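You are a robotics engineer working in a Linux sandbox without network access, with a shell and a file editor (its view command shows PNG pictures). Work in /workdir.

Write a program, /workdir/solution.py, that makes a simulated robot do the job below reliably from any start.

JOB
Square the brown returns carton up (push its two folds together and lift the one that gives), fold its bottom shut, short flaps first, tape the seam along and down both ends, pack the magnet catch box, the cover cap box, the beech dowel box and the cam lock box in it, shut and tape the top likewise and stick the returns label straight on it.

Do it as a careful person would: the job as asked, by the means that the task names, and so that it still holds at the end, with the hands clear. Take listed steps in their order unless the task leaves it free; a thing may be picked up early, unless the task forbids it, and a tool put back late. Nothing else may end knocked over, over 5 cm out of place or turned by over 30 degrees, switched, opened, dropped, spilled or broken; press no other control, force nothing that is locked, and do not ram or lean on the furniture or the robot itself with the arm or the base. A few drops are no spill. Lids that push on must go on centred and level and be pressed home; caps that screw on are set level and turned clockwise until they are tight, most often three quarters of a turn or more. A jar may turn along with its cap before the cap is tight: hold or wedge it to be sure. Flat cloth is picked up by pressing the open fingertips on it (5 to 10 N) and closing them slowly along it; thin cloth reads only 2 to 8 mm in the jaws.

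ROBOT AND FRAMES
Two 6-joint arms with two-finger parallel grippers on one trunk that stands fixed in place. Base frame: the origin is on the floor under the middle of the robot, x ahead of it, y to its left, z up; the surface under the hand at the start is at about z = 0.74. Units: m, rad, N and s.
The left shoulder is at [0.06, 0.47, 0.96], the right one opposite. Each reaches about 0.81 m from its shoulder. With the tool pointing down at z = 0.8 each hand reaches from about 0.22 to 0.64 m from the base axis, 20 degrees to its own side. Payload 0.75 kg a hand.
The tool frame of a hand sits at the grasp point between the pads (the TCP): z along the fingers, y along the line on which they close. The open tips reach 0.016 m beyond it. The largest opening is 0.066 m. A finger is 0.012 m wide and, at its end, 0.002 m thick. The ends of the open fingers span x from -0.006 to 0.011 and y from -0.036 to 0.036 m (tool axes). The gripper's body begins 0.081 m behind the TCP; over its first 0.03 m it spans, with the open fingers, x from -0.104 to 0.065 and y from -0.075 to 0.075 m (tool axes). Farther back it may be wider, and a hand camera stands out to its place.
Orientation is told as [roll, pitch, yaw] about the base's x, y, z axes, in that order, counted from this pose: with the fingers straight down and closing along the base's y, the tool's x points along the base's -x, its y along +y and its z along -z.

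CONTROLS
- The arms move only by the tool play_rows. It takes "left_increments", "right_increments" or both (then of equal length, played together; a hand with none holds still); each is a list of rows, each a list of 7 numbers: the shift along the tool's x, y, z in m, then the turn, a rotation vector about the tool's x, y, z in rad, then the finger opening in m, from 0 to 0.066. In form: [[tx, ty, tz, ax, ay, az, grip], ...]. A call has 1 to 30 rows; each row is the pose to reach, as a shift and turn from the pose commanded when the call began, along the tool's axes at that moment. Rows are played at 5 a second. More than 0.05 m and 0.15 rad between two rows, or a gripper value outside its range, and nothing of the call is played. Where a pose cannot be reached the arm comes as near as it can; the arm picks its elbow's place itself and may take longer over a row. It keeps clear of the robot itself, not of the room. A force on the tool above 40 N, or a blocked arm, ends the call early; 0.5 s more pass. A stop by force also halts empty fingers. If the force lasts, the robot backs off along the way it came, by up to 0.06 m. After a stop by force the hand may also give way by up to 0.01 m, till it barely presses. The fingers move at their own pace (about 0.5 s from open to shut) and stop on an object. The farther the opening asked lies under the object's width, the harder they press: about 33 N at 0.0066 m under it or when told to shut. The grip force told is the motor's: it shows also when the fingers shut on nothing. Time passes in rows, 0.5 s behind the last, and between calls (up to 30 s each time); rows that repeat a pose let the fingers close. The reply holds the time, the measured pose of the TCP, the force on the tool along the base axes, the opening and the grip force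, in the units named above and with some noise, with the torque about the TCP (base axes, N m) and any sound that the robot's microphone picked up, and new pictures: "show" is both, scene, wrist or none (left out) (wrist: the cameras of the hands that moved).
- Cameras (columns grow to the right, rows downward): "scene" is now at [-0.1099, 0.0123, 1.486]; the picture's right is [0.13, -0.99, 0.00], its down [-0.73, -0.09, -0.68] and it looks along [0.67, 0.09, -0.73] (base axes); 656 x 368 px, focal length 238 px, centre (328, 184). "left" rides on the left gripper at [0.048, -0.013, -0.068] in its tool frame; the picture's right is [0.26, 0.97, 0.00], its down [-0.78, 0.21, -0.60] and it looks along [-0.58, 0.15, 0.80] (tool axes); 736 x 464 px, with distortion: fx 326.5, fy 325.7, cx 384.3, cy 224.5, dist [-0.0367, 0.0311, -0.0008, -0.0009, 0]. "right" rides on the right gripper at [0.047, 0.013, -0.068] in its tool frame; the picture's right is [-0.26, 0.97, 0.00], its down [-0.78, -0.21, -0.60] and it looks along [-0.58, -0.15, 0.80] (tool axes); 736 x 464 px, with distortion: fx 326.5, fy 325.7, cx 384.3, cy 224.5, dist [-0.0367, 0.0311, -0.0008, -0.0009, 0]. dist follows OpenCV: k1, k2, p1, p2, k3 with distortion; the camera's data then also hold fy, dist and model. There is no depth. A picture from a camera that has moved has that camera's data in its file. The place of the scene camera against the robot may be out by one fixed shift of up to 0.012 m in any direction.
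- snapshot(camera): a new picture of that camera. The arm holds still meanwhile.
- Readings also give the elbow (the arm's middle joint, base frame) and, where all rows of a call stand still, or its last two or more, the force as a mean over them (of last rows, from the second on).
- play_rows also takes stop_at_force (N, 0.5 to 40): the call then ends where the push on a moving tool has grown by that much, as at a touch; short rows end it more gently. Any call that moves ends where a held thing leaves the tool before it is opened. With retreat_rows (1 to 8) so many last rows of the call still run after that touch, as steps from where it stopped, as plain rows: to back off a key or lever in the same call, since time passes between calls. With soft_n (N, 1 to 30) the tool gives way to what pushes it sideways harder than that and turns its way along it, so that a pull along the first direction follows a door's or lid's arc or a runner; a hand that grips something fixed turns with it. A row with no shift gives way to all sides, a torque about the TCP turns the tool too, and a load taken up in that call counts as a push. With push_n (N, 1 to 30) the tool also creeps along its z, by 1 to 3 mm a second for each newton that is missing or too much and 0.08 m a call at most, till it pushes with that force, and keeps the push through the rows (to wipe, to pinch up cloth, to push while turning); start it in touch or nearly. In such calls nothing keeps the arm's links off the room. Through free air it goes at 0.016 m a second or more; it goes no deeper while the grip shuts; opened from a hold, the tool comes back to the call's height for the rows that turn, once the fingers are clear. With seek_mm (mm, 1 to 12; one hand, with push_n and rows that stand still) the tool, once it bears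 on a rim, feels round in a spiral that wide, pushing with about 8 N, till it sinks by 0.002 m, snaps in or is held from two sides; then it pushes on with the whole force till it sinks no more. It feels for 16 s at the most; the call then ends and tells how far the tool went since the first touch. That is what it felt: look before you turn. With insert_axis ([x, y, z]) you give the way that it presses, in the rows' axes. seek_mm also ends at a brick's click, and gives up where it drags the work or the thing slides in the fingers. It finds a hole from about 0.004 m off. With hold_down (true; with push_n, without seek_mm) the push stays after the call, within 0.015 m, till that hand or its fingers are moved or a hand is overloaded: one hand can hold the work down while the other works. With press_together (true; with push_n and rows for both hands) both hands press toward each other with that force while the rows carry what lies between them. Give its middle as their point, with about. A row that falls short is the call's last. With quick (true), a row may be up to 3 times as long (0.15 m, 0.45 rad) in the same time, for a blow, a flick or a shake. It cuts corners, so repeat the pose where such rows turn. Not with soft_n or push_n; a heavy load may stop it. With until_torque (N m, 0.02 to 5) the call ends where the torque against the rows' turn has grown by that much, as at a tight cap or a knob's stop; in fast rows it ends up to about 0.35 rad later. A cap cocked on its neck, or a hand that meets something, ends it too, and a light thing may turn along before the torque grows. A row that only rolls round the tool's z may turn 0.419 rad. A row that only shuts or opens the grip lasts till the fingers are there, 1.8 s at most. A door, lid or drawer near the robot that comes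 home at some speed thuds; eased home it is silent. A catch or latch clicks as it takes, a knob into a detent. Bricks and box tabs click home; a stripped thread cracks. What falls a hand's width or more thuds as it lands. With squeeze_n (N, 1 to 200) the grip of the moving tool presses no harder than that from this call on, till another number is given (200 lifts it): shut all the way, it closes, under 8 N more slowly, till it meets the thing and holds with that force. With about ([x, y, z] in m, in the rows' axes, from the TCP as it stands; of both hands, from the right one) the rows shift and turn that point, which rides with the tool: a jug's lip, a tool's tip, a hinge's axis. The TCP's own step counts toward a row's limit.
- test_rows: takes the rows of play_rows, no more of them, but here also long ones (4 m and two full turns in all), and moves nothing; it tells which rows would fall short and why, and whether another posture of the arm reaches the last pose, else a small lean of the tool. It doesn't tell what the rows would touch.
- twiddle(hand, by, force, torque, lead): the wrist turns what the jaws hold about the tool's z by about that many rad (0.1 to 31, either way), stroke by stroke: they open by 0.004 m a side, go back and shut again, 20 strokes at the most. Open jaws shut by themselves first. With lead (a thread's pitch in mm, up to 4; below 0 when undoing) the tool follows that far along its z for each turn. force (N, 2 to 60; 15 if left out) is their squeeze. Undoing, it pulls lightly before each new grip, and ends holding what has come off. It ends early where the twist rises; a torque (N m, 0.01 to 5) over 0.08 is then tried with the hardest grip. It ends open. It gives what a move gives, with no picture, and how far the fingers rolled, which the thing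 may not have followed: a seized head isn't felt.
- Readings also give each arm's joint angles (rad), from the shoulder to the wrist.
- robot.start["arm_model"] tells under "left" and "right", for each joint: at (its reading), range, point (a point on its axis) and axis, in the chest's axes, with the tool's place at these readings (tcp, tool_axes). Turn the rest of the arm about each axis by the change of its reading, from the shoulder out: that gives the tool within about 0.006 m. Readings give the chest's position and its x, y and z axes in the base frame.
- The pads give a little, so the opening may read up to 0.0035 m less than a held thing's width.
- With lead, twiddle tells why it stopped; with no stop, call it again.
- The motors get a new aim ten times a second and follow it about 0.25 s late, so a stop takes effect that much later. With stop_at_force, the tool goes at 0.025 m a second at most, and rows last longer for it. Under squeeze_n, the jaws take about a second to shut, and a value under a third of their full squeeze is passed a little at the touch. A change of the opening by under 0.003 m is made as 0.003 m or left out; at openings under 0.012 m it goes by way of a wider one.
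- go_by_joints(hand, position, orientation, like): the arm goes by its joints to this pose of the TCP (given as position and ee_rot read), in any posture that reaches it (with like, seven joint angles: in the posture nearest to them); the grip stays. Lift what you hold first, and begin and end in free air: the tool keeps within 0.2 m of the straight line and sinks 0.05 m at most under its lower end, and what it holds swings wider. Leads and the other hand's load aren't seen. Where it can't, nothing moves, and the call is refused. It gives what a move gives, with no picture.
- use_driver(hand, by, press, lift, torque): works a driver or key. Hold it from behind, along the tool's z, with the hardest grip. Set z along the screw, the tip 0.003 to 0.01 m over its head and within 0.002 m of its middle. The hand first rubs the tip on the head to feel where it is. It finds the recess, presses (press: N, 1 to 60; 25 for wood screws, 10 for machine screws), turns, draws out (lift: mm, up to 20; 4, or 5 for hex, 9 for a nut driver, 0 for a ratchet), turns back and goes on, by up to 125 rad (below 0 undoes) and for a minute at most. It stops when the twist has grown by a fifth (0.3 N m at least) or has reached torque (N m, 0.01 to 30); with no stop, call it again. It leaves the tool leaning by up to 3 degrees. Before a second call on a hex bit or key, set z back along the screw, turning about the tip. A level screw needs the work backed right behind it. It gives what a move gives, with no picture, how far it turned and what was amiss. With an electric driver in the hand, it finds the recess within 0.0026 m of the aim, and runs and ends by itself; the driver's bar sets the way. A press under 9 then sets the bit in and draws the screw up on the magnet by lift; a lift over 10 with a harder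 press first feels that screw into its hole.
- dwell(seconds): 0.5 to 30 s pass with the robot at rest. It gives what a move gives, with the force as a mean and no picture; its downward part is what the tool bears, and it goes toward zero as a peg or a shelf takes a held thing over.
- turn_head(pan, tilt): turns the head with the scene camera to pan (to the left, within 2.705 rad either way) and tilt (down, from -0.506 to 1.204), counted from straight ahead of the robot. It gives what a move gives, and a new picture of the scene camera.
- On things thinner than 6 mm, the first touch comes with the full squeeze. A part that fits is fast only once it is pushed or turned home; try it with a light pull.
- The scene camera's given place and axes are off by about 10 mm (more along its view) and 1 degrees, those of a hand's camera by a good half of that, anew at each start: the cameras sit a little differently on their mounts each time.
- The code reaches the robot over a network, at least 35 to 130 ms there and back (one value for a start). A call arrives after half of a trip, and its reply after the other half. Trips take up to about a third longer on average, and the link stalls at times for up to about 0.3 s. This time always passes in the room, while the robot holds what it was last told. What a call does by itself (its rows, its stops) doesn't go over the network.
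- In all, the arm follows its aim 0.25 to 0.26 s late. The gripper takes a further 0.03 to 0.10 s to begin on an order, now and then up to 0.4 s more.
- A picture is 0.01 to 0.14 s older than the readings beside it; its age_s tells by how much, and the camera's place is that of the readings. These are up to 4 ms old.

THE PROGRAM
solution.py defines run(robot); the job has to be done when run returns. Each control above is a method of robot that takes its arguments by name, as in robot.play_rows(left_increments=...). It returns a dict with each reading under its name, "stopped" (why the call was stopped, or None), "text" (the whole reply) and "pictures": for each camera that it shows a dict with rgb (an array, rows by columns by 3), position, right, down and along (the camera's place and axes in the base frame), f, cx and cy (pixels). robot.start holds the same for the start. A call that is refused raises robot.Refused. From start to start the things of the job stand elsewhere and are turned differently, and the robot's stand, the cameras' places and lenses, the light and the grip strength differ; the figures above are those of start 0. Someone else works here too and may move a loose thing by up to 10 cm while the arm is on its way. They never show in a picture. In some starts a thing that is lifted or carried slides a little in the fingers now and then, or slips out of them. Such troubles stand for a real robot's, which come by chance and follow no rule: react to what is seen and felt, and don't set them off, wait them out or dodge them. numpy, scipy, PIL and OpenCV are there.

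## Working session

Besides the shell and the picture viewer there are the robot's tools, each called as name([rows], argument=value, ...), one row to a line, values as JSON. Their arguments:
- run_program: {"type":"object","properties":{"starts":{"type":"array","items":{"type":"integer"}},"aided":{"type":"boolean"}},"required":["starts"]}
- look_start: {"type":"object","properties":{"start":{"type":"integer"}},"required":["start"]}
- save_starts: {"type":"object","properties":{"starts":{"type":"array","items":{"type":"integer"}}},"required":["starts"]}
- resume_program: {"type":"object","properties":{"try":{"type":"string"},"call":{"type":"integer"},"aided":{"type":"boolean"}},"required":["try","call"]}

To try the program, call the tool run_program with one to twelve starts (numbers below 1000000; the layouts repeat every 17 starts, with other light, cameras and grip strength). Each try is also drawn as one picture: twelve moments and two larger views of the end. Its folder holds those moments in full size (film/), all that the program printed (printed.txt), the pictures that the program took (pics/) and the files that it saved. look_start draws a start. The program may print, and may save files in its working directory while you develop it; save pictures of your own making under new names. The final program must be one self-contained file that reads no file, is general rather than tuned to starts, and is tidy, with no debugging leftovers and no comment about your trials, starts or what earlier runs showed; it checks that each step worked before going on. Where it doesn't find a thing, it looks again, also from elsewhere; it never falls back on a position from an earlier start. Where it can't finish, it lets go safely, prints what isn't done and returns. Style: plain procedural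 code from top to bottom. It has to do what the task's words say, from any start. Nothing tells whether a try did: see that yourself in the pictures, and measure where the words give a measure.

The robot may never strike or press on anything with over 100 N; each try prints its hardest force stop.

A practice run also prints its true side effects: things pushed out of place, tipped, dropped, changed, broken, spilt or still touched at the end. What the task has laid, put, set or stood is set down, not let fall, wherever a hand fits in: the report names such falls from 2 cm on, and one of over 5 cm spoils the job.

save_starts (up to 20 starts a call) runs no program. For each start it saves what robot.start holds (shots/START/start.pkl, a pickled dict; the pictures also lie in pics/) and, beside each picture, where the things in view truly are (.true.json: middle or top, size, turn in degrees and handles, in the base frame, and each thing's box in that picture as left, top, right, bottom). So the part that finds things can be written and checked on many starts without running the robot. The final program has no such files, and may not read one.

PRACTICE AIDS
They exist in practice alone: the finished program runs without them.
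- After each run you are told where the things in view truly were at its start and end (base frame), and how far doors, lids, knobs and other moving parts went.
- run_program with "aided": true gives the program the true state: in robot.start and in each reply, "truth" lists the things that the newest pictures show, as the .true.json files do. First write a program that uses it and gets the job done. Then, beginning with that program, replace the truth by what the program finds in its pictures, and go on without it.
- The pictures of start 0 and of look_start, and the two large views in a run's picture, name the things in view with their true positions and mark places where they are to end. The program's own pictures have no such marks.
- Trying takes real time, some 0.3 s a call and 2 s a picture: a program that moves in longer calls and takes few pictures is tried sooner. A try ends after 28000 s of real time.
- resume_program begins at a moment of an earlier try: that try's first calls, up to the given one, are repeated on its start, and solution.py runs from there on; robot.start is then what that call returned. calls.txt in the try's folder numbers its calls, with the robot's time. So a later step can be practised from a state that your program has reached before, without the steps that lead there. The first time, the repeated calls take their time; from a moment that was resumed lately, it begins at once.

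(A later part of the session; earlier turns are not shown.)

```bash
cd /workdir; cat src/g_tape.py src/j_job.py
```

```text
# ---------------------------------------------------------------- taping

# The gun's frame lies amid its roller, with x along the handle toward the nose and y toward the blade and the roll.
ROLLER = 0.012
GUN_LOW, GUN_HIGH = vec(-0.295, -0.012, -0.029), vec(0.012, 0.118, 0.029)
GUN_MASS, GUN_MIDDLE, GUN_HANDLE = 0.24, vec(-0.1, 0.05, 0), vec(-0.182, 0.0354, 0)
GUN_ROLL = vec(-0.1074, 0.0624, 0)
GUN_BODIES = cylinder(GUN_ROLL, 0.054, 0.027), rounded_box((-0.298, 0.024, -0.019), (-0.165, 0.0468, 0.019), 0.008)
GUN_GRIP = fingers(GUN_HANDLE - 0.008 * Z, 0, -3, 180)
ON_END, ON_TOP, DOWN_END = END + ROLLER, TOP + ROLLER, -0.048

# The roller's place along and above the seam, and how far the nose is swung forward from straight down.
GUN_WAY = [(-0.145, 0.04, 10), (-0.14, DOWN_END, 15), (-ON_END, DOWN_END, 15), (-ON_END, 0, 10), (-0.11, 0.02, 20),
           (-0.045, ON_TOP, 15), (0, ON_TOP, -10), (0.07, ON_TOP, -10), (0.095, ON_TOP, -42), (0.13, ON_TOP, -57),
           (ON_END, DOWN_END, -57), (ON_END, DOWN_END, -30), (0.16, -0.03, -30), (0.16, 0.04, -30)]


def spot_gun(view, centre, half):
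    """Likely poses of the gun, to a centimetre, by its red hub and handle and its orange roll."""
    red, green, blue = np.moveaxis(np.log(cv2.GaussianBlur(view.rgb, (0, 0), 0.7) + 12), -1, 0)
    scarlet, orange = (red - green > 0.4) & (green - blue < 0.25), (red - blue > 0.6) & (green - blue > 0.25)
    parts = [(scarlet, lambda u, v: np.hypot(u, v) < 0.028), (orange, lambda u, v: abs(np.hypot(u, v) - 0.046) < 0.006),
             (scarlet, lambda u, v: within((0.055, 0.009))(u + 0.125, v + 0.027))]
    found = spot(view, parts, centre, half, TABLE + 0.052, 0.004, range(-180, 180, 4), 2)
    log("    gun spot", [round(float(f[0]), 2) for f in found])  #D
    return [raised(roll, -0.023) @ pose(-GUN_ROLL) for score, roll in found if score > 0.68]


def sight_gun(view, gun, sizes=(0.01, 0.01, 0.002, 0.003, 0.003, 0.08), reach=0.01, least=0.55):
    """Fits the outlines of the gun's roll and handle. Gives the gun's pose, or None."""
    image, handle = warmth(view), gun @ pose(GUN_HANDLE)
    for search in (reach, reach / 3):
        segments = [each for body in GUN_BODIES for each in silhouette(view, handle, body - GUN_HANDLE)]
        handle, share = fit_rigid(view, image, handle, segments, sizes, search, 15)
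    log("    gun", fmt(twist_of(inverse(gun @ pose(GUN_HANDLE)) @ handle), 1000), "%.2f" % share)  #D
    return handle @ pose(-GUN_HANDLE) if share > least else None


def gun_at(x, z, nose, top=None, hold=None):
    """The tool's pose with the roller at a place over the seam, and the gun's nose swung forward from straight down."""
    top, hold = (rim(), JOB.hold) if top is None else (top, hold)
    return top @ pose((x, 0, z), np.column_stack([-Z, -X, Y])) @ spin(Z, -nose) @ hold


def plan_taping(top, hold=GUN_GRIP):
    return merit(RIGHT, [gun_at(*each, top, hold) for each in GUN_WAY], obstacles("carton", "gun"))


def plan_end_hold(top):
    """The left hand's open fingers on both long flaps, at the end where the tape stops."""
    return best_plan(LEFT, [[top @ fingers((0.085, 0, z), 180, 6, roll) for z in (0.075, 0.004)]
                            for roll in (180, 170, 190, 162, 198)], obstacles("carton"))


def plan_side_hold(top):
    """The left hand's fingers on the far long flap, out of the gun's way."""
    return best_plan(LEFT, [[top @ fingers((0.05, -0.057, z), heading, 27, 180) for z in (0.045, 0.005)]
                            for heading in (110, 100, 120)], obstacles("carton"))


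def hold_down(planned, force):
    score, plan, posture = planned
    if score <= 0:
        raise Trouble("the left arm finds no way to hold the carton down")
    LEFT.grip = OPEN
    swing(LEFT, plan[0], posture)
    move(LEFT, plan[1], speed=0.04)
    move(LEFT, *[plan[1]] * 3, push=-force * Z)


def let_up():
    move(LEFT, *[LEFT.goal] * 2, push=0 * Z)
    move(LEFT, raised(LEFT.goal, 0.04), speed=0.05)


def plan_gun_grip(gun):
    """The way down to the handle. The wrist cannot roll quite half round, which a slight cant makes up for."""
    grips = [gun @ pose(GUN_HANDLE) @ spin(X, cant) @ spin(Z, twist) @ pose(-GUN_HANDLE) @ GUN_GRIP
             for twist in (0, 2, -2, 4, -4, 8, -8) for cant in (0, 2, -2, 3.5, -3.5)]
    for grip in grips:
        room, posture = best_posture(RIGHT, [raised(grip, z) for z in (0.06, 0.03, 0)])
        if room > 0.04:
            return grip, posture
    raise Trouble("the right arm finds no way to the tape gun's handle")


def carry_gun(hold):
    """Notes the tool's pose in the frame of the gun that it holds."""
    JOB.hold, gun = hold, inverse(hold)
    RIGHT.point, RIGHT.load = gun[:3, 3], (GUN_MASS, put(gun, GUN_MIDDLE))
    RIGHT.held = put(gun, corners(GUN_LOW, GUN_HIGH, 3))


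def find_gun():
    JOB.gun = find(RIGHT, "tape gun", spot_gun, sight_gun, GUN_MIDDLE - 0.04 * X, JOB.gun)
    JOB.blocks["gun"] = [block(JOB.gun, GUN_LOW, GUN_HIGH)]


def see_gun_in_hand():
    """Finds how the gun has settled between the fingers."""
    view = look(RIGHT)
    tool = view.camera @ inverse(eye_in_tool(RIGHT))
    if not 0.017 < RIGHT.width < 0.028:
        raise Lost("the tape gun is not between the fingers")
    gun = sight_gun(view, tool @ inverse(JOB.hold), (0.006, 0.0015, 0.006, 0.015, 0.12, 0.015), 0.008, 0.35)
    carry_gun(JOB.hold if gun is None else inverse(gun) @ tool)


def lift_gun():
    grip, posture = plan_gun_grip(JOB.gun)
    RIGHT.grip, hold = 0.05, inverse(JOB.gun) @ grip
    swing(RIGHT, raised(grip, 0.06), posture)
    JOB.gun = close_in(RIGHT, JOB.gun, hold, lambda view, gun: sight_gun(view, gun, least=0.45), [raised(hold, 0.06)])
    set_grip(RIGHT, 0.0, squeeze_n=200)
    del JOB.blocks["gun"]
    carry_gun(GUN_GRIP)
    move(RIGHT, raised(RIGHT.goal, 0.02), speed=0.03)
    move(RIGHT, raised(RIGHT.goal, 0.04), speed=0.08)
    see_gun_in_hand()


def take_gun():
    for _ in range(5):
        try:
            return lift_gun()
        except Lost as why:
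            log("   LOST", why)  #D
            empty_hand(RIGHT)
            find_gun()
    raise Trouble("the tape gun cannot be held")


def put_gun_back():
    """Lays the gun down where it was taken from."""
    grip, posture = plan_gun_grip(JOB.gun)
    grip = grip @ inverse(GUN_GRIP) @ JOB.hold
    swing(RIGHT, raised(grip, 0.06), posture_near(RIGHT, raised(grip, 0.06), posture))
    move(RIGHT, raised(grip, 0.03), grip, speed=0.04)
    empty_hand(RIGHT)
    move(RIGHT, grip)
    set_grip(RIGHT, 0.05)
    move(RIGHT, raised(grip, 0.07))
    JOB.blocks["gun"] = [block(JOB.gun, GUN_LOW, GUN_HIGH)]
    park(RIGHT)


def heard(sound):
    """Whether the sound has been heard since the last time of asking."""
    was, JOB.heard = sound in JOB.heard, JOB.heard.replace(sound, "")
    return was


def roll_to(x, z, nose, press, ahead, slack):
    """Rolls on to a place, pressing on the carton, and pulling the harder the more the roller trails.

    Gives how far off that place the roller ends.
    """
    tape, top = JOB.tape, rim()
    goal = vec(x, 0, z) + tape.offset
    for _ in range(5):
        push = top[:3, :3] @ (press + tape.pull * ahead + tape.aside * Y)
        move(RIGHT, gun_at(goal[0], goal[2], nose), push=push, speed=0.04)
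        off = put(inverse(top) @ RIGHT.pose, RIGHT.point) - goal
        log("  R", fmt(goal - tape.offset, 1000, 0), "off", fmt(off, 1000), "pull %.1f aside %.1f" % (tape.pull, tape.aside), "w%.1f" % (RIGHT.width * 1000), "e5 %.0f" % (1000 * (postures_as_read(RIGHT, RIGHT.sent) - RIGHT.q)[5]), JOB.heard[-10:])  #D
        tape.pull = np.clip(tape.pull - 300 * (off @ ahead), -2, 8)
        tape.aside = np.clip(tape.aside - 250 * off[1], -5, 5)
        if off @ ahead > -slack:
            return off
    raise Trouble("the tape gun is stuck")


def anchor_tape():
    """Presses the tape's end on the first end wall, and rolls up until the tape is heard to come off the roll."""
    tape = JOB.tape
    for force in (4.5, 5.5, 6.5):
        tape.pull = 0.0
        roll_to(-ON_END - 0.005, DOWN_END, 15, 0 * X, -Z, 0.004)
        tape.pull = 0.0
        heard("rip")
        tape.offset[0] += roll_to(-ON_END, DOWN_END, 15, force * X, Z, 1.0)[0] - 0.002
        tape.pull = 1.0
        for z in (-0.034, -0.018):
            roll_to(-ON_END, z, 14, force * X, Z, 0.008)
        if heard("rip"):
            return
        roll_to(-ON_END - 0.005, -0.018, 15, 0 * X, Z, 1.0)
    raise Trouble("the tape does not stick to the carton")


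def tape_onto_top():
    tape = JOB.tape
    roll_to(-ON_END, -0.002, 10, 4 * X, Z, 0.003)
    roll_to(0.002 - ON_END, 0.010, 15, 3.5 * X, Z, 0.003)
    roll_to(0.008 - ON_END, ON_TOP + 0.006, 20, 2.5 * X, Z, 0.002)
    tape.pull, tape.offset = 2.0, tape.offset / 2
    roll_to(-0.095, ON_TOP + 0.008, 20, 0 * Z, X, 0.005)
    tape.offset[2] = roll_to(-0.092, ON_TOP + 0.003, 20, -7 * Z, X, 0.006)[2] + 0.003
    for x in (-0.07, -0.045):
        roll_to(x, ON_TOP, 15, -7 * Z, X, 0.006)


def tape_along_and_down():
    """The roller goes round the second edge without pressing, which would tip the carton."""
    tape = JOB.tape
    tape.pull = 0.5
    for x in (-0.02, 0.01, 0.04, 0.07):
        roll_to(x, ON_TOP, -10, -6 * Z, X, 0.008)
        if x > 0 and see_carton() > 0.012:
            raise Trouble("the tape gun drags the carton along")
    for x, nose, force in ((0.09, -20, 5), (0.095, -42, 4), (0.103, -48, 3)):
        roll_to(x, ON_TOP, nose, -force * Z, X, 0.008)
    roll_to(0.115, ON_TOP + 0.002, -55, 0 * Z, X, 0.004)
    roll_to(ON_END + 0.009, ON_TOP, -57, 0 * Z, X, 0.004)
    tape.pull, tape.offset = 0.3, np.zeros(3)
    roll_to(ON_END + 0.009, 0.0, -57, 0 * Z, -Z, 0.004)
    roll_to(ON_END + 0.007, -0.012, -57, 0 * Z, -Z, 0.004)
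    for z in (-0.014, -0.03, DOWN_END):
        roll_to(ON_END, z, -57, -2.5 * X, -Z, 0.006)


def cut_tape():
    """Swings the blade into the tape."""
    heard("snap")
    for nose in (-50, -44, -38, -32, -26, -20):
        roll_to(ON_END, DOWN_END, nose, -2 * X, -Z, 0.02)
        if heard("snap"):
            for stop in np.r_[np.linspace((ON_END + 0.02, DOWN_END, nose), GUN_WAY[-2], 3), np.linspace(*GUN_WAY[-2:], 4)[1:]]:
                move(RIGHT, gun_at(*stop), push=0 * Z, speed=0.06)
            return
    raise Trouble("the tape is not cut")


def tape_seam():
    """Holds the long flaps shut, and runs the tape up one end, along the seam and down the other end."""
    take_gun()
    hold_down(plan_end_hold(rim()), 10)
    upper_flaps()[:] = 90
    see_carton()
    score, posture = plan_taping(rim(), JOB.hold)
    log("   taping", round(score, 2))  #D
    if score <= 0:
        raise Trouble("the right arm finds no way along the seam")
    swing(RIGHT, gun_at(*GUN_WAY[0]), posture)
    see_gun_in_hand()
    move(RIGHT, gun_at(*GUN_WAY[0]), gun_at(*GUN_WAY[1]), speed=0.06)
    JOB.tape = SimpleNamespace(offset=np.zeros(3), pull=0.0, aside=0.0)
    anchor_tape()
    tape_onto_top()
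    peek("top")  #D
    let_up()
    move(LEFT, shift(0.04, 0.1, 0.05) @ LEFT.goal)
    hold_down(plan_side_hold(rim()), 14)
    tape_along_and_down()
    peek("b")  #D
    cut_tape()
    let_up()
    park(LEFT)
    put_gun_back()
    see_carton()


# ---------------------------------------------------------------- places for the work

TURNING, SEALING, PACKING = on_table(0.385, -0.06, 100), on_table(0.38, -0.05, 135), on_table(0.365, -0.01, 133)


def table_edge(view):
    """How far ahead the table begins to show."""
    blue, places = from_above(view, (hue(view) < 0.2).astype(np.float32), (0.35, 0.0), (0.15, 0.5), TABLE, 0.005)
    return places[np.argmax(np.nan_to_num(blue).mean(axis=1) > 0.3), 0, 0]


def footing(roll):
    """The test that the carton stands clear of other things, and well back from the table's edge."""
    points = carton_points(roll)
    return lambda stand: min(room_for(points, [stand]), (stand[0, 3] - JOB.edge - 0.075) / 0.025)


def turning_test(first_roll, last_roll):
    return lambda stand: plan_turn(stand, first_roll, stand, last_roll)[0]


def sliding_test(other, roll):
    return lambda stand: plan_slide(other, stand, roll)[0]


def sealing_tests(roll):
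    plans = [plan_end_hold, plan_side_hold, plan_taping, plan_short_folds,
             lambda top: plan_long_folds(top, -30 * (roll == UPRIGHT))]
    return [footing(roll)] + [lambda stand, plan=plan: plan(rim(stand, roll))[0] for plan in plans]


def packing_tests():
    return ([footing(UPRIGHT), lambda stand: plan_spreading(rim(stand, UPRIGHT))[0]]
            + [lambda stand, slot=slot: plan_packing(stand, slot)[0] for slot in SLOTS]
            + [lambda stand, side=side: plan_closing_up(stand, side)[0] for side in (1, -1)])


def place_for(preferred, tests, what):
    score, place = best_place(preferred, tests)
    log("   PLACE", what, "%.2f" % score, "" if place is None else "(%.3f %.3f %.0f)" % (*place[:2, 3], yaw_of(place)))  #D
    if place is None:
        raise Trouble(f"there is no room to {what}")
    return place


def make_ready(preferred, tests, what):
    """Slides the carton to where it passes the tests, unless it does so where it stands."""
    for _ in range(2):
        score = min(test(JOB.stand) for test in tests)
        log("   ready", what, "%.2f" % score)  #D
        if score > 0.15:
            return
        slide_carton(place_for(preferred, tests + [sliding_test(JOB.stand, JOB.roll)], what))


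# ---------------------------------------------------------------- the job

def look_round():
    """Finds all the things, so as to keep clear of them."""
    JOB.edge = table_edge(look())
    log("   edge", JOB.edge)  #D
    find_board()
    survey_boxes(list(BOX_INKS), JOB.board[:2, 3])
    park(LEFT)
    find_label()
    find_gun()
    park(RIGHT)


def lying_flat():
    """The flat carton's pose, with room for the fingers at its folds; None if it does not lie flat."""
    flat = see_flat()
    if flat is not None and plan_breaking(flat)[0] < 0.15:
        tests = [lambda goal: room_for(FLAT_POINTS, [goal]) + 0.5, lambda goal: plan_breaking(goal)[0],
                 lambda goal: plan_dragging(flat, goal)[0]]
        drag_flat(flat, place_for(flat, tests, "get at the carton's folds"))
        return see_flat()
    return flat


def square_up():
    flat = lying_flat()
    if flat is not None:
        JOB.skew, JOB.flaps = 0.0, np.zeros((2, 4))
        JOB.blocks.pop("carton", None)
        tests = [footing(LYING), lambda stand: plan_opening(flat, stand @ spin(Z, -90))[0], turning_test(LYING, UPSIDE_DOWN)]
        goal = place_for(blend(flat @ spin(Z, 90), TURNING, 0.7), tests, "open the carton") @ spin(Z, -90)
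        note_carton(flat @ spin(Z, 90), LYING)
        del JOB.blocks["carton"]
        break_open(flat, 19)
        open_past_square(flat, goal, SQUARING)
        park(LEFT, RIGHT)
    see_carton(others=[(LYING, skew) for skew in (-20, -40, -60)])
    if abs(JOB.skew) > 8:
        raise Trouble("the carton does not stay square")


def turn_upside_down():
    make_ready(TURNING, [turning_test(LYING, UPSIDE_DOWN)], "turn the carton")
    sealing = place_for(SEALING, sealing_tests(UPSIDE_DOWN), "shut the carton")
    tests = [footing(UPSIDE_DOWN), lambda goal: plan_turn(JOB.stand, LYING, goal, UPSIDE_DOWN)[0], sliding_test(sealing, UPSIDE_DOWN)]
    turn_carton(place_for(JOB.stand, tests, "turn the carton"), UPSIDE_DOWN)


def fold_shut():
    """The long flaps do not go down unless the short ones have stayed level."""
    make_ready(SEALING, sealing_tests(JOB.roll), "shut the carton")
    if upper_flaps()[LONG].max() < 20:
        fold_short_flaps()
    fold_long_flaps()
    if upper_flaps()[LONG].min() < 30:
        raise Trouble("the long flaps do not fold down")


def turn_on_side():
    make_ready(TURNING, [footing(UPSIDE_DOWN), turning_test(UPSIDE_DOWN, 270)], "turn the carton")
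    packing = place_for(PACKING, packing_tests(), "pack the carton")
    tests = [footing(270), turning_test(270, 360), lambda goal: plan_turn(JOB.stand, UPSIDE_DOWN, goal, 270)[0],
             sliding_test(packing, UPRIGHT)]
    turn_carton(place_for(TURNING, tests, "turn the carton"), 270)


def turn_upright():
    make_ready(TURNING, [turning_test(270, 360)], "turn the carton")
    turn_carton(JOB.stand, 360)


def open_top():
    make_ready(PACKING, packing_tests(), "pack the carton")
    spread_long_flaps()
    if upper_flaps()[LONG].max() > -15:
        raise Trouble("the long flaps do not stay spread")


def pack_boxes():
    survey_boxes([name for name in BOX_INKS if name not in JOB.packed], JOB.board[:2, 3])
    for name, slot in zip(BOX_INKS, SLOTS):
        if name not in JOB.packed:
            pack_box(name, slot)


def stick_label():
    find_label()
    take_label()
    lay_label()


STEPS = [(calibrate, "finding the carton"), (look_round, "finding the other things"), (square_up, "squaring the carton up"),
         (turn_upside_down, "turning it upside down"), (fold_shut, "folding the bottom shut"),
         (tape_seam, "taping the bottom"), (turn_on_side, "turning it on its side"), (turn_upright, "turning it upright"),
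         (open_top, "opening the top"), (pack_boxes, "packing the boxes"), (close_up_boxes, "pushing the boxes together"),
         (fold_shut, "folding the top shut"), (tape_seam, "taping the top"), (stick_label, "sticking the label on"),
         (press_label, "pressing the label down")]


def back_off():
    """Draws the hands back from whatever they touch, and parks them."""
    for arm in ARMS:
        rest_where_it_is(arm)
    for arm in ARMS:
        for away in (raised(arm.goal @ shift(z=-0.02), 0.01), raised(arm.goal @ shift(z=-0.04), 0.05)):
            try:
                move(arm, away, speed=0.05)
            except Trouble:
                break
    park(LEFT, RIGHT)


def persist(step):
    for tries_left in (2, 1, 0):
        try:
            return step()
        except Trouble as why:
            log("   TROUBLE", why)  #D
            if not tries_left or any(len(arm.held) for arm in ARMS):
                raise
            back_off()
            if "carton" in JOB.blocks:
                see_carton()
```

```bash
cd /workdir; cat src/h_pack.py src/i_label.py
```

```text
# ---------------------------------------------------------------- packing

# A box's frame lies under its middle, with x along its length. On its top is a white sticker with a coloured count.
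BOX, STICKER, BOARD = vec(0.072, 0.048, 0.036), vec(0.0284, 0.0151), vec(0.2, 0.19, 0.009)
BOX_LOW, BOX_HIGH = BOX * (-0.5, -0.5, 0), BOX * (0.5, 0.5, 1)
BOX_GRIP = fingers((0, 0, BOX[2] - 0.012), 0, 18)
BOX_INKS = {"magnet catch box": (0.8, -0.33, -0.47), "cover cap box": (-0.7, 0.0, 0.7),
            "beech dowel box": (-0.5, 0.8, -0.3), "cam lock box": (0.6, 0.2, -0.8)}
FLOOR = 0.007

# The boxes lie two by two about the carton's middle, where the short flaps can swing down past them.
SLOTS = [(-1, -1), (1, -1), (-1, 1), (1, 1)]


def spot_board(view):
    """The pose of the board under the boxes, or None."""
    blue = hue(view) < 0.2
    parts = [(~blue, within(BOARD / 2 - 0.003)), (blue, within(BOARD / 2 + 0.004, 0.016)), (~blue, within(BOARD / 2 - 0.02, 0.017))]
    (score, board), = spot(view, parts, (0.45, 0.22), 0.3, TABLE + BOARD[2], 0.004, range(-90, 90, 3))
    log("    board %.2f" % score, fmt(board[:2, 3], 1, 3), round(yaw_of(board)), (true("returns board") or {}).get("centre"), (true("returns board") or {}).get("yaw"))  #D
    return board if score > 0.8 else None


def find_board():
    for _ in range(3):
        board = spot_board(look())
        if board is not None:
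            JOB.board, JOB.blocks["board"] = board, [block(board, (-0.101, -0.101, -BOARD[2]), (0.101, 0.101, 0))]
            return
        park(LEFT, RIGHT)
    raise Trouble("the board with the boxes is not to be seen")


def sight_box(view, box, sizes=(0.01, 0.01, 0.005, 0.004, 0.004, 0.2), reach=0.007, least=0.6):
    """Fits the sticker of a box. Gives the box's pose, or None."""
    top, share = fit_rigid(view, -hue(view), box @ shift(z=BOX[2]), rectangle(-STICKER, STICKER), sizes, reach, 0.1)
    log("    box", fmt(twist_of(inverse(box) @ top @ shift(z=-BOX[2])), 1000), "%.2f" % share)  #D
    return top @ shift(z=-BOX[2]) if share > least else None


def ink_of(view, box):
    """The colour of the print on a box's sticker, against its paper."""
    pixels = project(view, put(box, corners((*-0.85 * STICKER, BOX[2]), (*0.85 * STICKER, BOX[2]), 30)[::30]))
    tints = np.log(np.stack([np.nan_to_num(sample(view.rgb[..., k], pixels)) for k in range(3)], axis=1) + 12)
    tints -= tints.mean(axis=1, keepdims=True)
    tints -= np.median(tints, axis=0)
    return unit(tints[np.argsort(np.linalg.norm(tints, axis=1))[-70:]].mean(axis=0))


def boxes_in(view, centre, height):
    """The boxes that show with their tops at about a height, each with the name that its print tells."""
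    tone = hue(view)
    parts = [((tone > 0.12) & (tone < 0.62), within(STICKER)), (tone > 0.7, within(STICKER + 0.001, 0.006))]
    boxes = [sight_box(view, top @ shift(z=-BOX[2]), (0.01, 0.01, 0.008, 0.03, 0.03, 0.2), 0.004, 0.8)
             for score, top in spot(view, parts, centre, 0.22, height, 0.002, range(-90, 90, 6), 5) if score > 0.6]
    inks = [(ink_of(view, box), box) for box in boxes if box is not None]
    for ink, box in inks: log("    ink", fmt(ink, 1, 2), fmt(box[:3, 3], 1, 3))  #D
    return {max(BOX_INKS, key=lambda name: ink @ unit(BOX_INKS[name])): box for ink, box in inks}


def survey_boxes(names, place):
    """Finds the named boxes about a place, and notes all others that show."""
    for attempt in range(6):
        view = look_at(LEFT, vec(*place[:2], TABLE + 0.04), 0.36 + 0.02 * attempt, attempt)
        found = boxes_in(view, place[:2], TABLE + BOX[2] + 0.008) if view else {}
        for name, box in found.items():
            if name in JOB.packed:
                continue
            JOB.boxes[name], JOB.blocks[name] = box, [block(box, BOX_LOW, BOX_HIGH)]
        names = [name for name in names if name not in found]
        if not names:
            return
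    raise Trouble(f"the {names[0]} is not to be seen")


def way_into(stand, slot, tilt):
    """A box's poses from above the flaps to against a long wall, and down along it.

    It pushes the carton a little way, so that it is sure to lie against the wall: the two rows only just fit.
    """
    along, across = slot
    x, tilt = 0.033 * along, -along * tilt
    stops = [(0, 0.015, 0.195, 25), (0, 0.024, 0.11, 15), (0.3 * x, 0.028, 0.058, tilt), (x, 0.032, 0.054, tilt),
             (x, 0.046, 0.054, tilt), (x, 0.0455, 0.03, tilt), (x, 0.0455, FLOOR + 0.002, tilt)]
    return [stand @ shift(x, across * y, z) @ spin(Y, tilted) @ spin(Z, 90 * across) for x, y, z, tilted in stops]


def plan_packing(stand, slot, hold=BOX_GRIP):
    return best_plan(LEFT, [[box @ hold for box in way_into(stand, slot, tilt)] for tilt in (8, 6, 11, 4)], FURNITURE)


def box_in_hand(hold):
    """The tool's pose in the frame of the box that it holds."""
    view = look(LEFT)
    if abs(LEFT.width - BOX[1]) > 0.005:
        raise Lost("the box is not between the fingers")
    tool = view.camera @ inverse(eye_in_tool(LEFT))
    box = sight_box(view, tool @ inverse(hold), (0.01, 0.002, 0.005, 0.02, 0.15, 0.03))
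    return hold if box is None else inverse(box) @ tool


def pick_box(name, just_seen):
    """Glare may hide the sticker from close by; a box that was just seen twice in one place is then taken there."""
    stops = [raised(BOX_GRIP, z) for z in (0.07, 0.03)]
    boxes = [JOB.boxes[name] @ spin(Z, turn) for turn in (0, 180)]
    plan, posture = choose(LEFT, [[box @ T for T in (*stops, BOX_GRIP)] for box in boxes], obstacles(), "the " + name)
    LEFT.grip = OPEN
    swing(LEFT, plan[0], posture)
    close_in(LEFT, plan[-1] @ inverse(BOX_GRIP), BOX_GRIP,
             lambda view, box: either(sight_box(view, box), box if just_seen else None), stops)
    set_grip(LEFT, 0.0, squeeze_n=18)
    del JOB.blocks[name]
    LEFT.held, LEFT.load = put(inverse(BOX_GRIP), corners(BOX_LOW, BOX_HIGH)), (0.08, np.zeros(3))
    move(LEFT, raised(LEFT.goal, 0.06))
    return box_in_hand(BOX_GRIP)


def put_box(slot, hold):
    """Lowers the held box into its slot."""
    see_carton()
    score, plan, posture = plan_packing(JOB.stand, slot)
    log("   packing", round(score, 2))  #D
    if score <= 0:
        raise Trouble("the left arm finds no way into the carton")
    boxes = [T @ inverse(BOX_GRIP) for T in plan]
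    swing(LEFT, plan[0], posture)
    move(LEFT, plan[1], boxes[2] @ hold, speed=0.08)
    for farther in (0.0, 0.005, 0.01):
        hold, wall = box_in_hand(hold), pose(farther * slot[1] * JOB.stand[:3, 1])
        move(LEFT, boxes[3] @ hold, speed=0.04)
        settle(LEFT)
        move(LEFT, wall @ boxes[4] @ hold, speed=0.02)
        peek("wall")  #D
        move(LEFT, *[wall @ boxes[5] @ hold] * 2, speed=0.03)
        if (LEFT.pose @ inverse(box_in_hand(hold)) - boxes[5])[2, 3] < 0.007:
            break
        move(LEFT, boxes[3] @ hold, speed=0.04)
    else:
        raise Trouble("a box does not go down into the carton")
    move(LEFT, wall @ boxes[6] @ hold, speed=0.03)
    set_grip(LEFT, BOX[1] + 0.004)
    empty_hand(LEFT)
    move(LEFT, wall @ plan[5], plan[3], speed=0.05)
    move(LEFT, *plan[2::-1])


def pack_box(name, slot):
    steady = False
    for _ in range(6):
        try:
            put_box(slot, pick_box(name, steady))
            JOB.packed.append(name)
            return
        except Lost as why:
            log("   LOST", why)  #D
            before = JOB.boxes[name][:3, 3]
            place = LEFT.pose[:3, 3] if len(LEFT.held) else before
            empty_hand(LEFT)
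            survey_boxes([name], place)
            steady = np.linalg.norm(JOB.boxes[name][:3, 3] - before) < 0.005
    raise Trouble(f"the {name} cannot be held")


def plan_closing_up(stand, side):
    """The merit, plan, posture and arm for open fingers to push the two boxes at one end toward the middle."""
    end = stand @ spin(Z, 90 - 90 * side)
    stops = ((0.066, 0.2), (0.066, 0.12), (0.069, 0.052), (0.075, 0.036), (0.059, 0.036))
    plans = [[end @ fingers((x, 0, z), 0, *stance) for x, z in stops] for stance in ((25, 0), (22, 180))]
    return max(((*best_plan(arm, plans, FURNITURE), arm) for arm in ARMS), key=lambda each: each[0])


def close_up_boxes():
    """Pushes the boxes together, so that the short flaps can swing down past them."""
    for side in (1, -1):
        see_carton()
        score, plan, posture, arm = plan_closing_up(JOB.stand, side)
        log("   closing up", arm.name, round(score, 2))  #D
        if score <= 0:
            raise Trouble("the arms find no way into the carton")
        park(RIGHT if arm is LEFT else LEFT)
        arm.grip = OPEN
        swing(arm, plan[0], posture)
        move(arm, *plan[1:3], speed=0.08)
        settle(arm)
        move(arm, *plan[3:], plan[-1], speed=0.02)
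        peek("closed", arm)  #D
        move(arm, *plan[2::-1], speed=0.1)
        park(arm)


# ---------------------------------------------------------------- the label

# The label's frame lies at its middle, with x from the end that hangs over the feeder's edge to the other end.
LABEL, LABEL_HEIGHT = vec(0.057, 0.038), 0.075
FEEDER_LOW, FEEDER_HIGH = vec(-0.034, -0.06, -LABEL_HEIGHT), vec(0.086, 0.06, 0)


def whiteness(view):
    return cv2.GaussianBlur(view.rgb, (0, 0), 0.7).min(axis=-1)


def spot_label(view, centre, half):
    """Likely poses of the label, to a centimetre, by its white paper on the dark feeder."""
    light = whiteness(view)
    level = 0.55 * np.percentile(light, 97)
    parts = [(light > level, within(LABEL - 0.003)), (light < level, within(LABEL + 0.002, 0.012)),
             (view.rgb.max(axis=-1) < 0.8 * level + 16, lambda u, v: within(LABEL + 0.002, 0.016)(u, v) & (u > -0.02))]
    found = spot(view, parts, centre, half, TABLE + LABEL_HEIGHT, 0.003, range(-75, 76, 3), 3)
    log("    label spot", [round(float(f[0]), 2) for f in found])  #D
    return [label for score, label in found if score > 0.75]


def sight_label(view, label, sizes=(0.01, 0.01, 0.002, 0.003, 0.003, 0.1), least=0.6):
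    found, share = fit_rigid(view, whiteness(view), label, rectangle(-LABEL, LABEL), sizes, 0.006, 20)
    log("    label", fmt(twist_of(inverse(label) @ found), 1000), "%.2f" % share)  #D
    return found if share > least else None


def find_label():
    JOB.label = find(RIGHT, "label", spot_label, sight_label, 0 * X, JOB.label)
    JOB.blocks["feeder"] = [block(JOB.label, FEEDER_LOW, FEEDER_HIGH)]


# The fingertips pinch the label this far from its middle. Held so, it hangs down from them at about this angle.
PINCH, DROOP = vec(0.013 - LABEL[0], 0, 0), 41


def pinch(label, roll, height=0.0):
    """The hand at the end of a label that lies with its far edge where it belongs, the end lifted by a height."""
    span = LABEL[0] - PINCH[0]
    return label @ fingers(PINCH + (span - math.sqrt(span ** 2 - height ** 2), 0, height), 0, 62, roll)


def label_place():
    """The label's place, lengthwise on the near long flap."""
    return rim() @ shift(0.005, 0.03, TOP + 0.001)


def plan_laying(roll):
    return merit(RIGHT, [raised(pinch(label_place(), roll, 0.065), 0.03), pinch(label_place(), roll)], obstacles("carton"))


def take_label():
    """Pinches the end that hangs over the feeder's edge, and peels the label off."""
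    def way(roll):
        hold = pinch(JOB.label, roll)
        return [JOB.label @ shift(-0.04, 0, 0.012) @ inverse(JOB.label) @ hold, hold, pinch(JOB.label, roll, 0.075)]

    rolls = sorted((90, -90), key=lambda roll: -min(plan_laying(roll)[0], merit(RIGHT, way(roll), obstacles("feeder"))[0]))
    plan, posture = choose(RIGHT, [way(rolls[0])], obstacles("feeder"), "the label")
    JOB.label_roll, RIGHT.grip = rolls[0], 0.024
    swing(RIGHT, plan[0], posture)
    move(RIGHT, blend(*plan[:2], 0.5), plan[1], speed=0.04)
    settle(RIGHT)
    set_grip(RIGHT, 0.0)
    move(RIGHT, *(pinch(JOB.label, rolls[0], height) for height in (0.02, 0.05, 0.075)), speed=0.03)
    move(RIGHT, raised(RIGHT.goal, 0.06), speed=0.06)


def dab(arm, place, force):
    move(arm, raised(place, 0.006), speed=0.06)
    move(arm, *[place] * 3, push=-force * Z)
    move(arm, raised(place, 0.008), push=0 * Z)


def plan_dabs(arm, label, places):
    """The fingertips side by side over the first of some places along the label, and then on each of them."""
    stops = [(places[0], 0, 0.09)] + [(x, 0, 0) for x in places]
    return choose(arm, [[label @ fingers(stop, 90 + 90 * arm.side, lean, roll) @ shift(-0.006 * math.cos(math.radians(roll)))
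                         for stop in stops] for lean in (12, 20, 30) for roll in (180, 0, 168, 192)],
                  obstacles("carton"), "the label")


def lay_label():
    """Sets the label's far edge down and lowers the rest. The left hand holds it while the right one lets go."""
    see_carton()
    label, roll = label_place(), JOB.label_roll
    hanging = JOB.label @ pose(PINCH + (0.024, 0, 0.065)) @ spin(Y, DROOP) @ pose(-PINCH)
    RIGHT.held = put(inverse(pinch(JOB.label, roll, 0.065)) @ hanging, corners((*-LABEL, -0.005), (*LABEL, 0.005)))
    score, posture = plan_laying(roll)
    log("   laying", round(score, 2))  #D
    if score <= 0:
        raise Trouble("the right arm finds no way to lay the label")
    swing(RIGHT, raised(pinch(label, roll, 0.065), 0.03), posture)
    move(RIGHT, raised(pinch(label, roll, 0.065), 0.012), speed=0.04)
    settle(RIGHT)
    plan, posture = plan_dabs(LEFT, label, (0.045, 0.03, 0.015))
    LEFT.grip = 0.04
    swing(LEFT, plan[0], posture)
    peek("hover"); peek("hover", LEFT)  #D
    move(RIGHT, *(pinch(label, roll, height) for height in (0.065, 0.055, 0.045, 0.035, 0.025, 0.015, 0.008)), speed=0.03)
    peek("laid"); peek("laid", LEFT); log(true("returns label"))  #D
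    empty_hand(RIGHT)
    for place in plan[1:]:
        dab(LEFT, place, 5)
    move(LEFT, *[plan[-1]] * 4, push=-8 * Z)
    set_grip(RIGHT, 0.008)
    peek("opened", LEFT)  #D
    move(RIGHT, pose(-0.03 * label[:3, 0]) @ RIGHT.goal, speed=0.02)
    peek("left", LEFT); log(true("returns label"))  #D
    move(RIGHT, pose(0.05 * Z - 0.02 * label[:3, 0]) @ RIGHT.goal)
    let_up()
    park(LEFT)


def press_label():
    """Presses the label down all along, from where it sticks to its loose end."""
    plan, posture = plan_dabs(RIGHT, label_place(), np.linspace(0.052, -0.052, 11))
    RIGHT.grip = 0.04
    swing(RIGHT, plan[0], posture)
    peek("before", RIGHT); log(true("returns label"))  #D
    for place in plan[1:]:
        dab(RIGHT, place, 5)
    move(RIGHT, raised(RIGHT.goal, 0.1))
    peek("done", RIGHT); log(true("returns label"))  #D
    park(RIGHT)
    peek("done")  #D
```

```bash
cd /workdir; cat src/dev_tools.py dev/build.py dev/lib.py dev/layout.py dev/fake.py dev/t23.py dev/lg
```

```text
# ---------------------------------------------------------------- development only
import pickle, time, base64, zlib, traceback
DEV = SimpleNamespace(calls=0, truth=[], n=0, log=None, tag="", clock=0.0, quiet=False, rows=[], names=[])
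def log(*a):
    if DEV.log is None: DEV.log = open("log.txt", "w")
    print(*a, file=DEV.log, flush=True)
class Counted:
    def __init__(s, robot): s._r = robot
    def __getattr__(s, name):
        a = getattr(s._r, name)
        if name in ("start", "Refused"): return a
        def call(**kw):
            r = a(**kw)
            DEV.calls += 1
            if isinstance(r, dict):
                if r.get("truth") and name == "snapshot": DEV.truth = r["truth"]
                DEV.clock = r.get("clock", DEV.clock)
            return r
        return call
def fmt(v, k=1, d=1): return "[" + " ".join("%.*f" % (d, x * k) for x in v) + "]"
def trace(arms, reply):
    extra = [l for l in reply["text"].split("\n") if l and "joints allow" not in l and not l.startswith(("left_", "right_", "clock", "chest", "head", "stops so", "truth", "pictures"))]
    for arm in arms:
        e = twist_of(pose(-arm.goal[:3, 3]) @ arm.pose @ inverse(pose((0, 0, 0), arm.goal[:3, :3])))
        log("    %d %s p%s e%s r%s f%s w%.1f q%s" % (DEV.calls, arm.name[0], fmt(put(arm.pose, TIP * Z), 1, 3), fmt(e[:3], 1000), fmt(np.degrees(e[3:])), fmt(arm.force, 1, 0), arm.width * 1000, fmt(arm.q, 1, 1)))
        c = postures_as_read(arm, arm.sent) if postures(arm, pose(arm.error[6:9]) @ arm.sent) else arm.q
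        DEV.rows.append((DEV.calls, arm.name, arm.q, arm.aim, c, arm.force, arm.torque, arm.drag.copy(), arm.push.copy(), arm.load))
    if extra or reply["stopped"]: log("    !!", reply["stopped"], "|".join(extra)[:300])
def angles(tr):
    K, phi, flaps = true_carton()
    where = "" if K is None else "K%s x%s z%s" % (fmt(K[:3, 3], 1, 3), fmt(K[:3, 0], 1, 2), fmt(K[:3, 2], 1, 2))
    return "%s phi=%.1f " % (where, phi) + " ".join("%s=%.0f" % kv for kv in sorted(flaps.items()) if abs(kv[1]) > 1.5)
def keep(view, name):
    DEV.n += 1
    file = "v%03d%s_%s" % (DEV.n, name[0], DEV.tag)
    with open(file + ".pkl", "wb") as f:
        v = dict(vars(view)); v["rgb"] = view.rgb.astype(np.uint8)
        pickle.dump({"view": v, "name": DEV.tag, "calls": DEV.calls, "truth": DEV.truth, "arms": [dict(vars(a)) for a in ARMS], "job": {k: x for k, x in vars(JOB).items() if k != "robot"}}, f)
    log(" ", file, "t=%.0f" % DEV.clock, angles(DEV.truth) if name == "scene" else "")
def peek(tag, arm=None):
    old, DEV.tag = DEV.tag, tag
    v = look(arm); DEV.tag = old
    return v
def true(name):
    for t in DEV.truth:
        if t["name"] in (name, ("brown returns carton " + name).strip()): return t
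def true_carton():
    """Tube frame (x to the left wall, y to the back wall, z to the top), wall angle, flap angles."""
    w = true("left wall") or true("right wall")
    phi = w["now"] if w else (180 - true("back wall")["now"] if true("back wall") else 90)
    s = vec(-math.cos(math.radians(phi)), math.sin(math.radians(phi)), 0); n = vec(s[1], -s[0], 0)
    mid = {"front": (-0.075 * s, -Y, 0.0505), "back": (0.075 * s, Y, 0.0505), "left": (0.105 * X, n, 0.047), "right": (-0.105 * X, -n, 0.047)}
    A, B, flaps = [], [], {}
    for k, (c, out, h) in mid.items():
        t = true("" if k == "front" else k + " wall")
        if t and "centre" in t: A.append(c + 0.002 * out); B.append(t["centre"])
        for e, sg in (("top", 1), ("bottom", -1)):
            t = true("%s %s flap" % (k, e))
            if t:
                p = c + 0.002 * out + sg * h * Z; f = math.radians(t["now"]); flaps[k[0] + e[0]] = t["now"]
                A += [p, p + 0.038 * (sg * math.cos(f) * Z - math.sin(f) * out)]; B += [t["pivot"], t["centre"]]
    if len(A) < 4: return None, phi, flaps
    A, B = np.array(A), np.array(B, float)
    u, _, vt = np.linalg.svd((B - B.mean(0)).T @ (A - A.mean(0))); R = u @ np.diag([1, 1, np.linalg.det(u @ vt)]) @ vt
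    return pose(B.mean(0) - R @ A.mean(0), R), phi, flaps
def true_flat():
    K, phi, _ = true_carton()
    c = put(K, 0.075 * vec(math.cos(math.radians(phi)), -math.sin(math.radians(phi)), 0))
    return on_table(c[0], c[1], yaw_of(K) - 90)
def checkpoint(name):
    DEV.tag = name
    log("==", name, "call", DEV.calls, "t=%.0f" % DEV.clock, "real %.0f" % (time.time() - DEV.t0))
    with open("ck_%s.pkl" % name, "wb") as f:
        pickle.dump({"name": name, "truth": DEV.truth, "calls": DEV.calls, "arms": [dict(vars(a)) for a in ARMS], "job": {k: v for k, v in vars(JOB).items() if k != "robot"}}, f)
def dev_run(robot, steps):
    DEV.t0 = time.time()
    robot = Counted(robot)
    names = [s.__name__ + "2" * (s in steps[:k]) for k, s in enumerate(steps)]
    steps = list(zip(steps, names))
    if RESUME:
        ck = pickle.loads(zlib.decompress(base64.b64decode(RESUME)))
        for a, d in zip(ARMS, ck["arms"]): vars(a).update(d)
        vars(JOB).update(ck["job"]); JOB.robot = robot; DEV.calls = ck["calls"]; DEV.truth = ck.get("truth", [])
        steps = steps[names.index(FIRST or ck["name"]):]
    else:
        begin(robot)
    try:
        for s, name in steps:
            checkpoint(name)
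            persist(s)
            if name == LAST: break
        checkpoint("end")
    except Exception:
        tb = traceback.format_exc().strip().split("\n"); log("FAILED", tb[-1], [l.split(", ", 1)[1] for l in tb if l.startswith("  File")][-6:]); print("FAILED", tb[-1])
    with open("rows.pkl", "wb") as f: pickle.dump(DEV.rows, f)
def spy(arm, eye, target, low=0.79):
    best = None
    for h in range(0, 360, 15):
        T = aiming(arm, np.array(eye, float), target, h) @ np.eye(4)
        for roll in range(0, 360, 15):
            T = aiming(arm, np.array(eye, float), target, h); room, q = best_posture(arm, [T])
            z = min(put(T, p)[2] for p in ((0, 0.04, 0.016), (0, -0.04, 0.016), (0, 0.075, -0.09), (0, -0.075, -0.09), (-0.104, 0, -0.12), (0, 0, -0.2)))
            if z > low and room > 0.05 and (best is None or min(room, 0.3) + z > best[0]): best = (min(room, 0.3) + z, T, q)
            break
    if best is None: raise Trouble("no spy pose")
    swing(arm, best[1], best[2])
def true_stand():
    K, phi, _ = true_carton()
    x = K[:3, 0] if JOB.stand[:3, 0] @ K[:3, 0] > 0 else -K[:3, 0]
    return on_table(K[0, 3], K[1, 3], math.degrees(math.atan2(x[1], x[0])))
def true_things():
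    JOB.blocks = getattr(JOB, "blocks", {})
    for t in DEV.truth:
        key = {"label feeder": "feeder", "returns board": "board", "red tape gun": "gun"}.get(t["name"], t["name"] if t["name"].endswith(" box") else None)
        if key: s = t["size"]; JOB.blocks[key] = [block(on_table(*t["centre"][:2], t["yaw"]), (-s[0] / 2, -s[1] / 2, 0), (s[0] / 2, s[1] / 2, t["foot_top_z"][1] - TABLE))]
def compare_carton(stand, roll, skew, flaps, share):
    K, phi, fl = true_carton()
    text = "    carton r%d (%.3f %.3f %.1f) skew %.1f flaps %s share %.2f" % (roll, *stand[:2, 3], yaw_of(stand), skew, fmt(flaps[int(roll == 180)], 1, 0), share)
    if K is not None: text += " ERR %s %.1f skew %.1f" % (fmt((stand - K)[:2, 3], 1000), wrap(yaw_of(stand) - yaw_of(K), 180), phi - 90)
    log(text)
def gun_true():
    t = true("red tape gun")
    return pose(t["centre"]) @ spin(Z, t["yaw"]) @ shift(0.0343 + 0.1074, 0.008 - 0.0624)
"""build.py exp.py [-r ck.pkl] [-f first] [-l last]: dev build;  build.py --final: the clean program"""
import argparse,glob,pickle,base64,zlib,re
a=argparse.ArgumentParser();a.add_argument('exp',nargs='?');a.add_argument('-r');a.add_argument('-f');a.add_argument('-l');a.add_argument('-c',type=int);a.add_argument('--final',action='store_true');a.add_argument('-o',default='/workdir/solution.py')
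a=a.parse_args()
parts=[f for f in sorted(glob.glob('/workdir/src/?_*.py'))]
s=''.join(open(f).read() for f in parts)
if a.final:
    s=''.join(l for l in s.splitlines(True) if not l.rstrip().endswith('#D'))
    s=re.sub(r'\n{4,}','\n\n\n',s).rstrip()+'\n'
else:
    ck=''
    if a.r:
        d=pickle.load(open(a.r,'rb'));d.pop('view',0);d.pop('pic',0);d.setdefault('calls',a.c);d.setdefault('name','');b=pickle.dumps(d);ck=base64.b64encode(zlib.compress(b)).decode();print('resume',a.r.split('/')[-2],'call',pickle.loads(b)['calls'])
    s+=open('/workdir/src/dev_tools.py').read()+'RESUME, FIRST, LAST = %r, %r, %r\n'%(ck,a.f,a.l)
    s+=open(a.exp).read() if a.exp else 'def run(robot): dev_run(robot, [s for s, _ in STEPS])\n'
compile(s,'solution.py','exec');open(a.o,'w').write(s)
"""exec this to get the program's functions offline"""
import glob,pickle,sys
exec(''.join(open(f).read() for f in sorted(glob.glob('/workdir/src/?_*.py')))+open('/workdir/src/dev_tools.py').read())
DEV.log=sys.stdout
def load(f,state=True):
    d=pickle.load(open(f,'rb'))
    if state:
        for a,x in zip(ARMS,d['arms']): vars(a).update(x)
        vars(JOB).update(d['job']);DEV.truth=d.get('truth',[])
    if 'view' in d:
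        v=SimpleNamespace(**d['view']);v.rgb=v.rgb.astype('float32');return v
exec(open('/workdir/dev/lib.py').read())
exec(open('/workdir/dev/lay.py').read().split("if __name__")[0].replace('def T(','def TRUTH(').replace('def carton(','def carton_truth('))
EDGES={2:.275,4:.275,6:.285,14:.285,9:.26}
def layout(s):
    load('/workdir/runs/060_start3/ck_slide.pkl')
    t=TRUTH(s);DEV.truth=list(t.values());JOB.blocks={};true_things()
    L=t['returns label'];JOB.label=pose(L['centre'])@spin(Z,L['yaw']+90)
    JOB.blocks['feeder']=[block(JOB.label,FEEDER_LOW,FEEDER_HIGH)]
    g=t.get('red tape gun') or {'centre':np.add(L['centre'],(-0.072,-0.15,-0.046)),'yaw':0}
    JOB.gun=pose(g['centre'])@spin(Z,g['yaw'])@shift(0.0343+0.1074,0.008-0.0624)
    JOB.blocks['gun']=[block(JOB.gun,GUN_LOW,GUN_HIGH)]
    c,yaw=carton_truth(t);JOB.flat=on_table(*c,yaw);JOB.edge=EDGES.get(s,0.227)
    JOB.skew,JOB.flaps=-1.5,np.zeros((2,4))
    JOB.boxes={n:on_table(*v['centre'][:2],v['yaw'])@shift(z=0.009) for n,v in t.items() if n.endswith(' box')}
    for a in ARMS:
        a.error=np.zeros(15);a.q=best_posture(a,[parked(a)])[1];a.pose=tool_at(a,a.q);rest_where_it_is(a);empty_hand(a)
    return t
"""A kinematic stand-in for the robot: arms go where they are aimed. Reports the least clearances."""
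import time
CLOCK=[0.0]
def fake_send(arms,tracks,**o):
    CLOCK[0]+=0.2*len(tracks[0])+0.6
    for a,t in zip(arms,tracks): a.sent=t[-1]; a.q=a.aim; a.pose=tool_at(a,a.q); a.width=a.grip
send=fake_send
def go_by_joints(arm,q): pass
def peek(*a): pass
def take(r): pass
JOB.robot=SimpleNamespace(dwell=lambda **k:None)
def see_carton(loose=1): note_carton(JOB.stand,JOB.roll); return 0.0
def see_gun_in_hand(): pass
exec(open('/workdir/dev/layout.py').read())
import time
def show(r): return '%.2f (%.3f %.3f %3.0f)'%(r[0],*r[1][:2,3],yaw_of(r[1])) if r[1] is not None else 'NONE                   '
for s in map(int,sys.argv[1:]):
    layout(s);out=[];t0=time.time()
    JOB.flaps=np.zeros((2,4))
    out.append(best_place(TURNING,turning_tests((90,180))))
    out.append(best_place(SEALING,sealing_tests(180)))
    JOB.flaps[1]=90
    out.append(best_place(TURNING,turning_tests((180,270,360))))
    out.append(best_place(TURNING,turning_tests((180,90,0))))
    out.append(best_place(PACKING,packing_tests()))
    for n in JOB.boxes: del JOB.blocks[n]
    out.append(best_place(PACKING,sealing_tests(0)))
    print('%2d'%s,' | '.join(map(show,out)),'%.0fs'%(time.time()-t0),flush=True)
#!/bin/bash
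# lg run [from-step] [width]
sed -n "/^== ${2:-.}/,\$p" /workdir/runs/$1*/log.txt | cut -c1-${3:-150}
```

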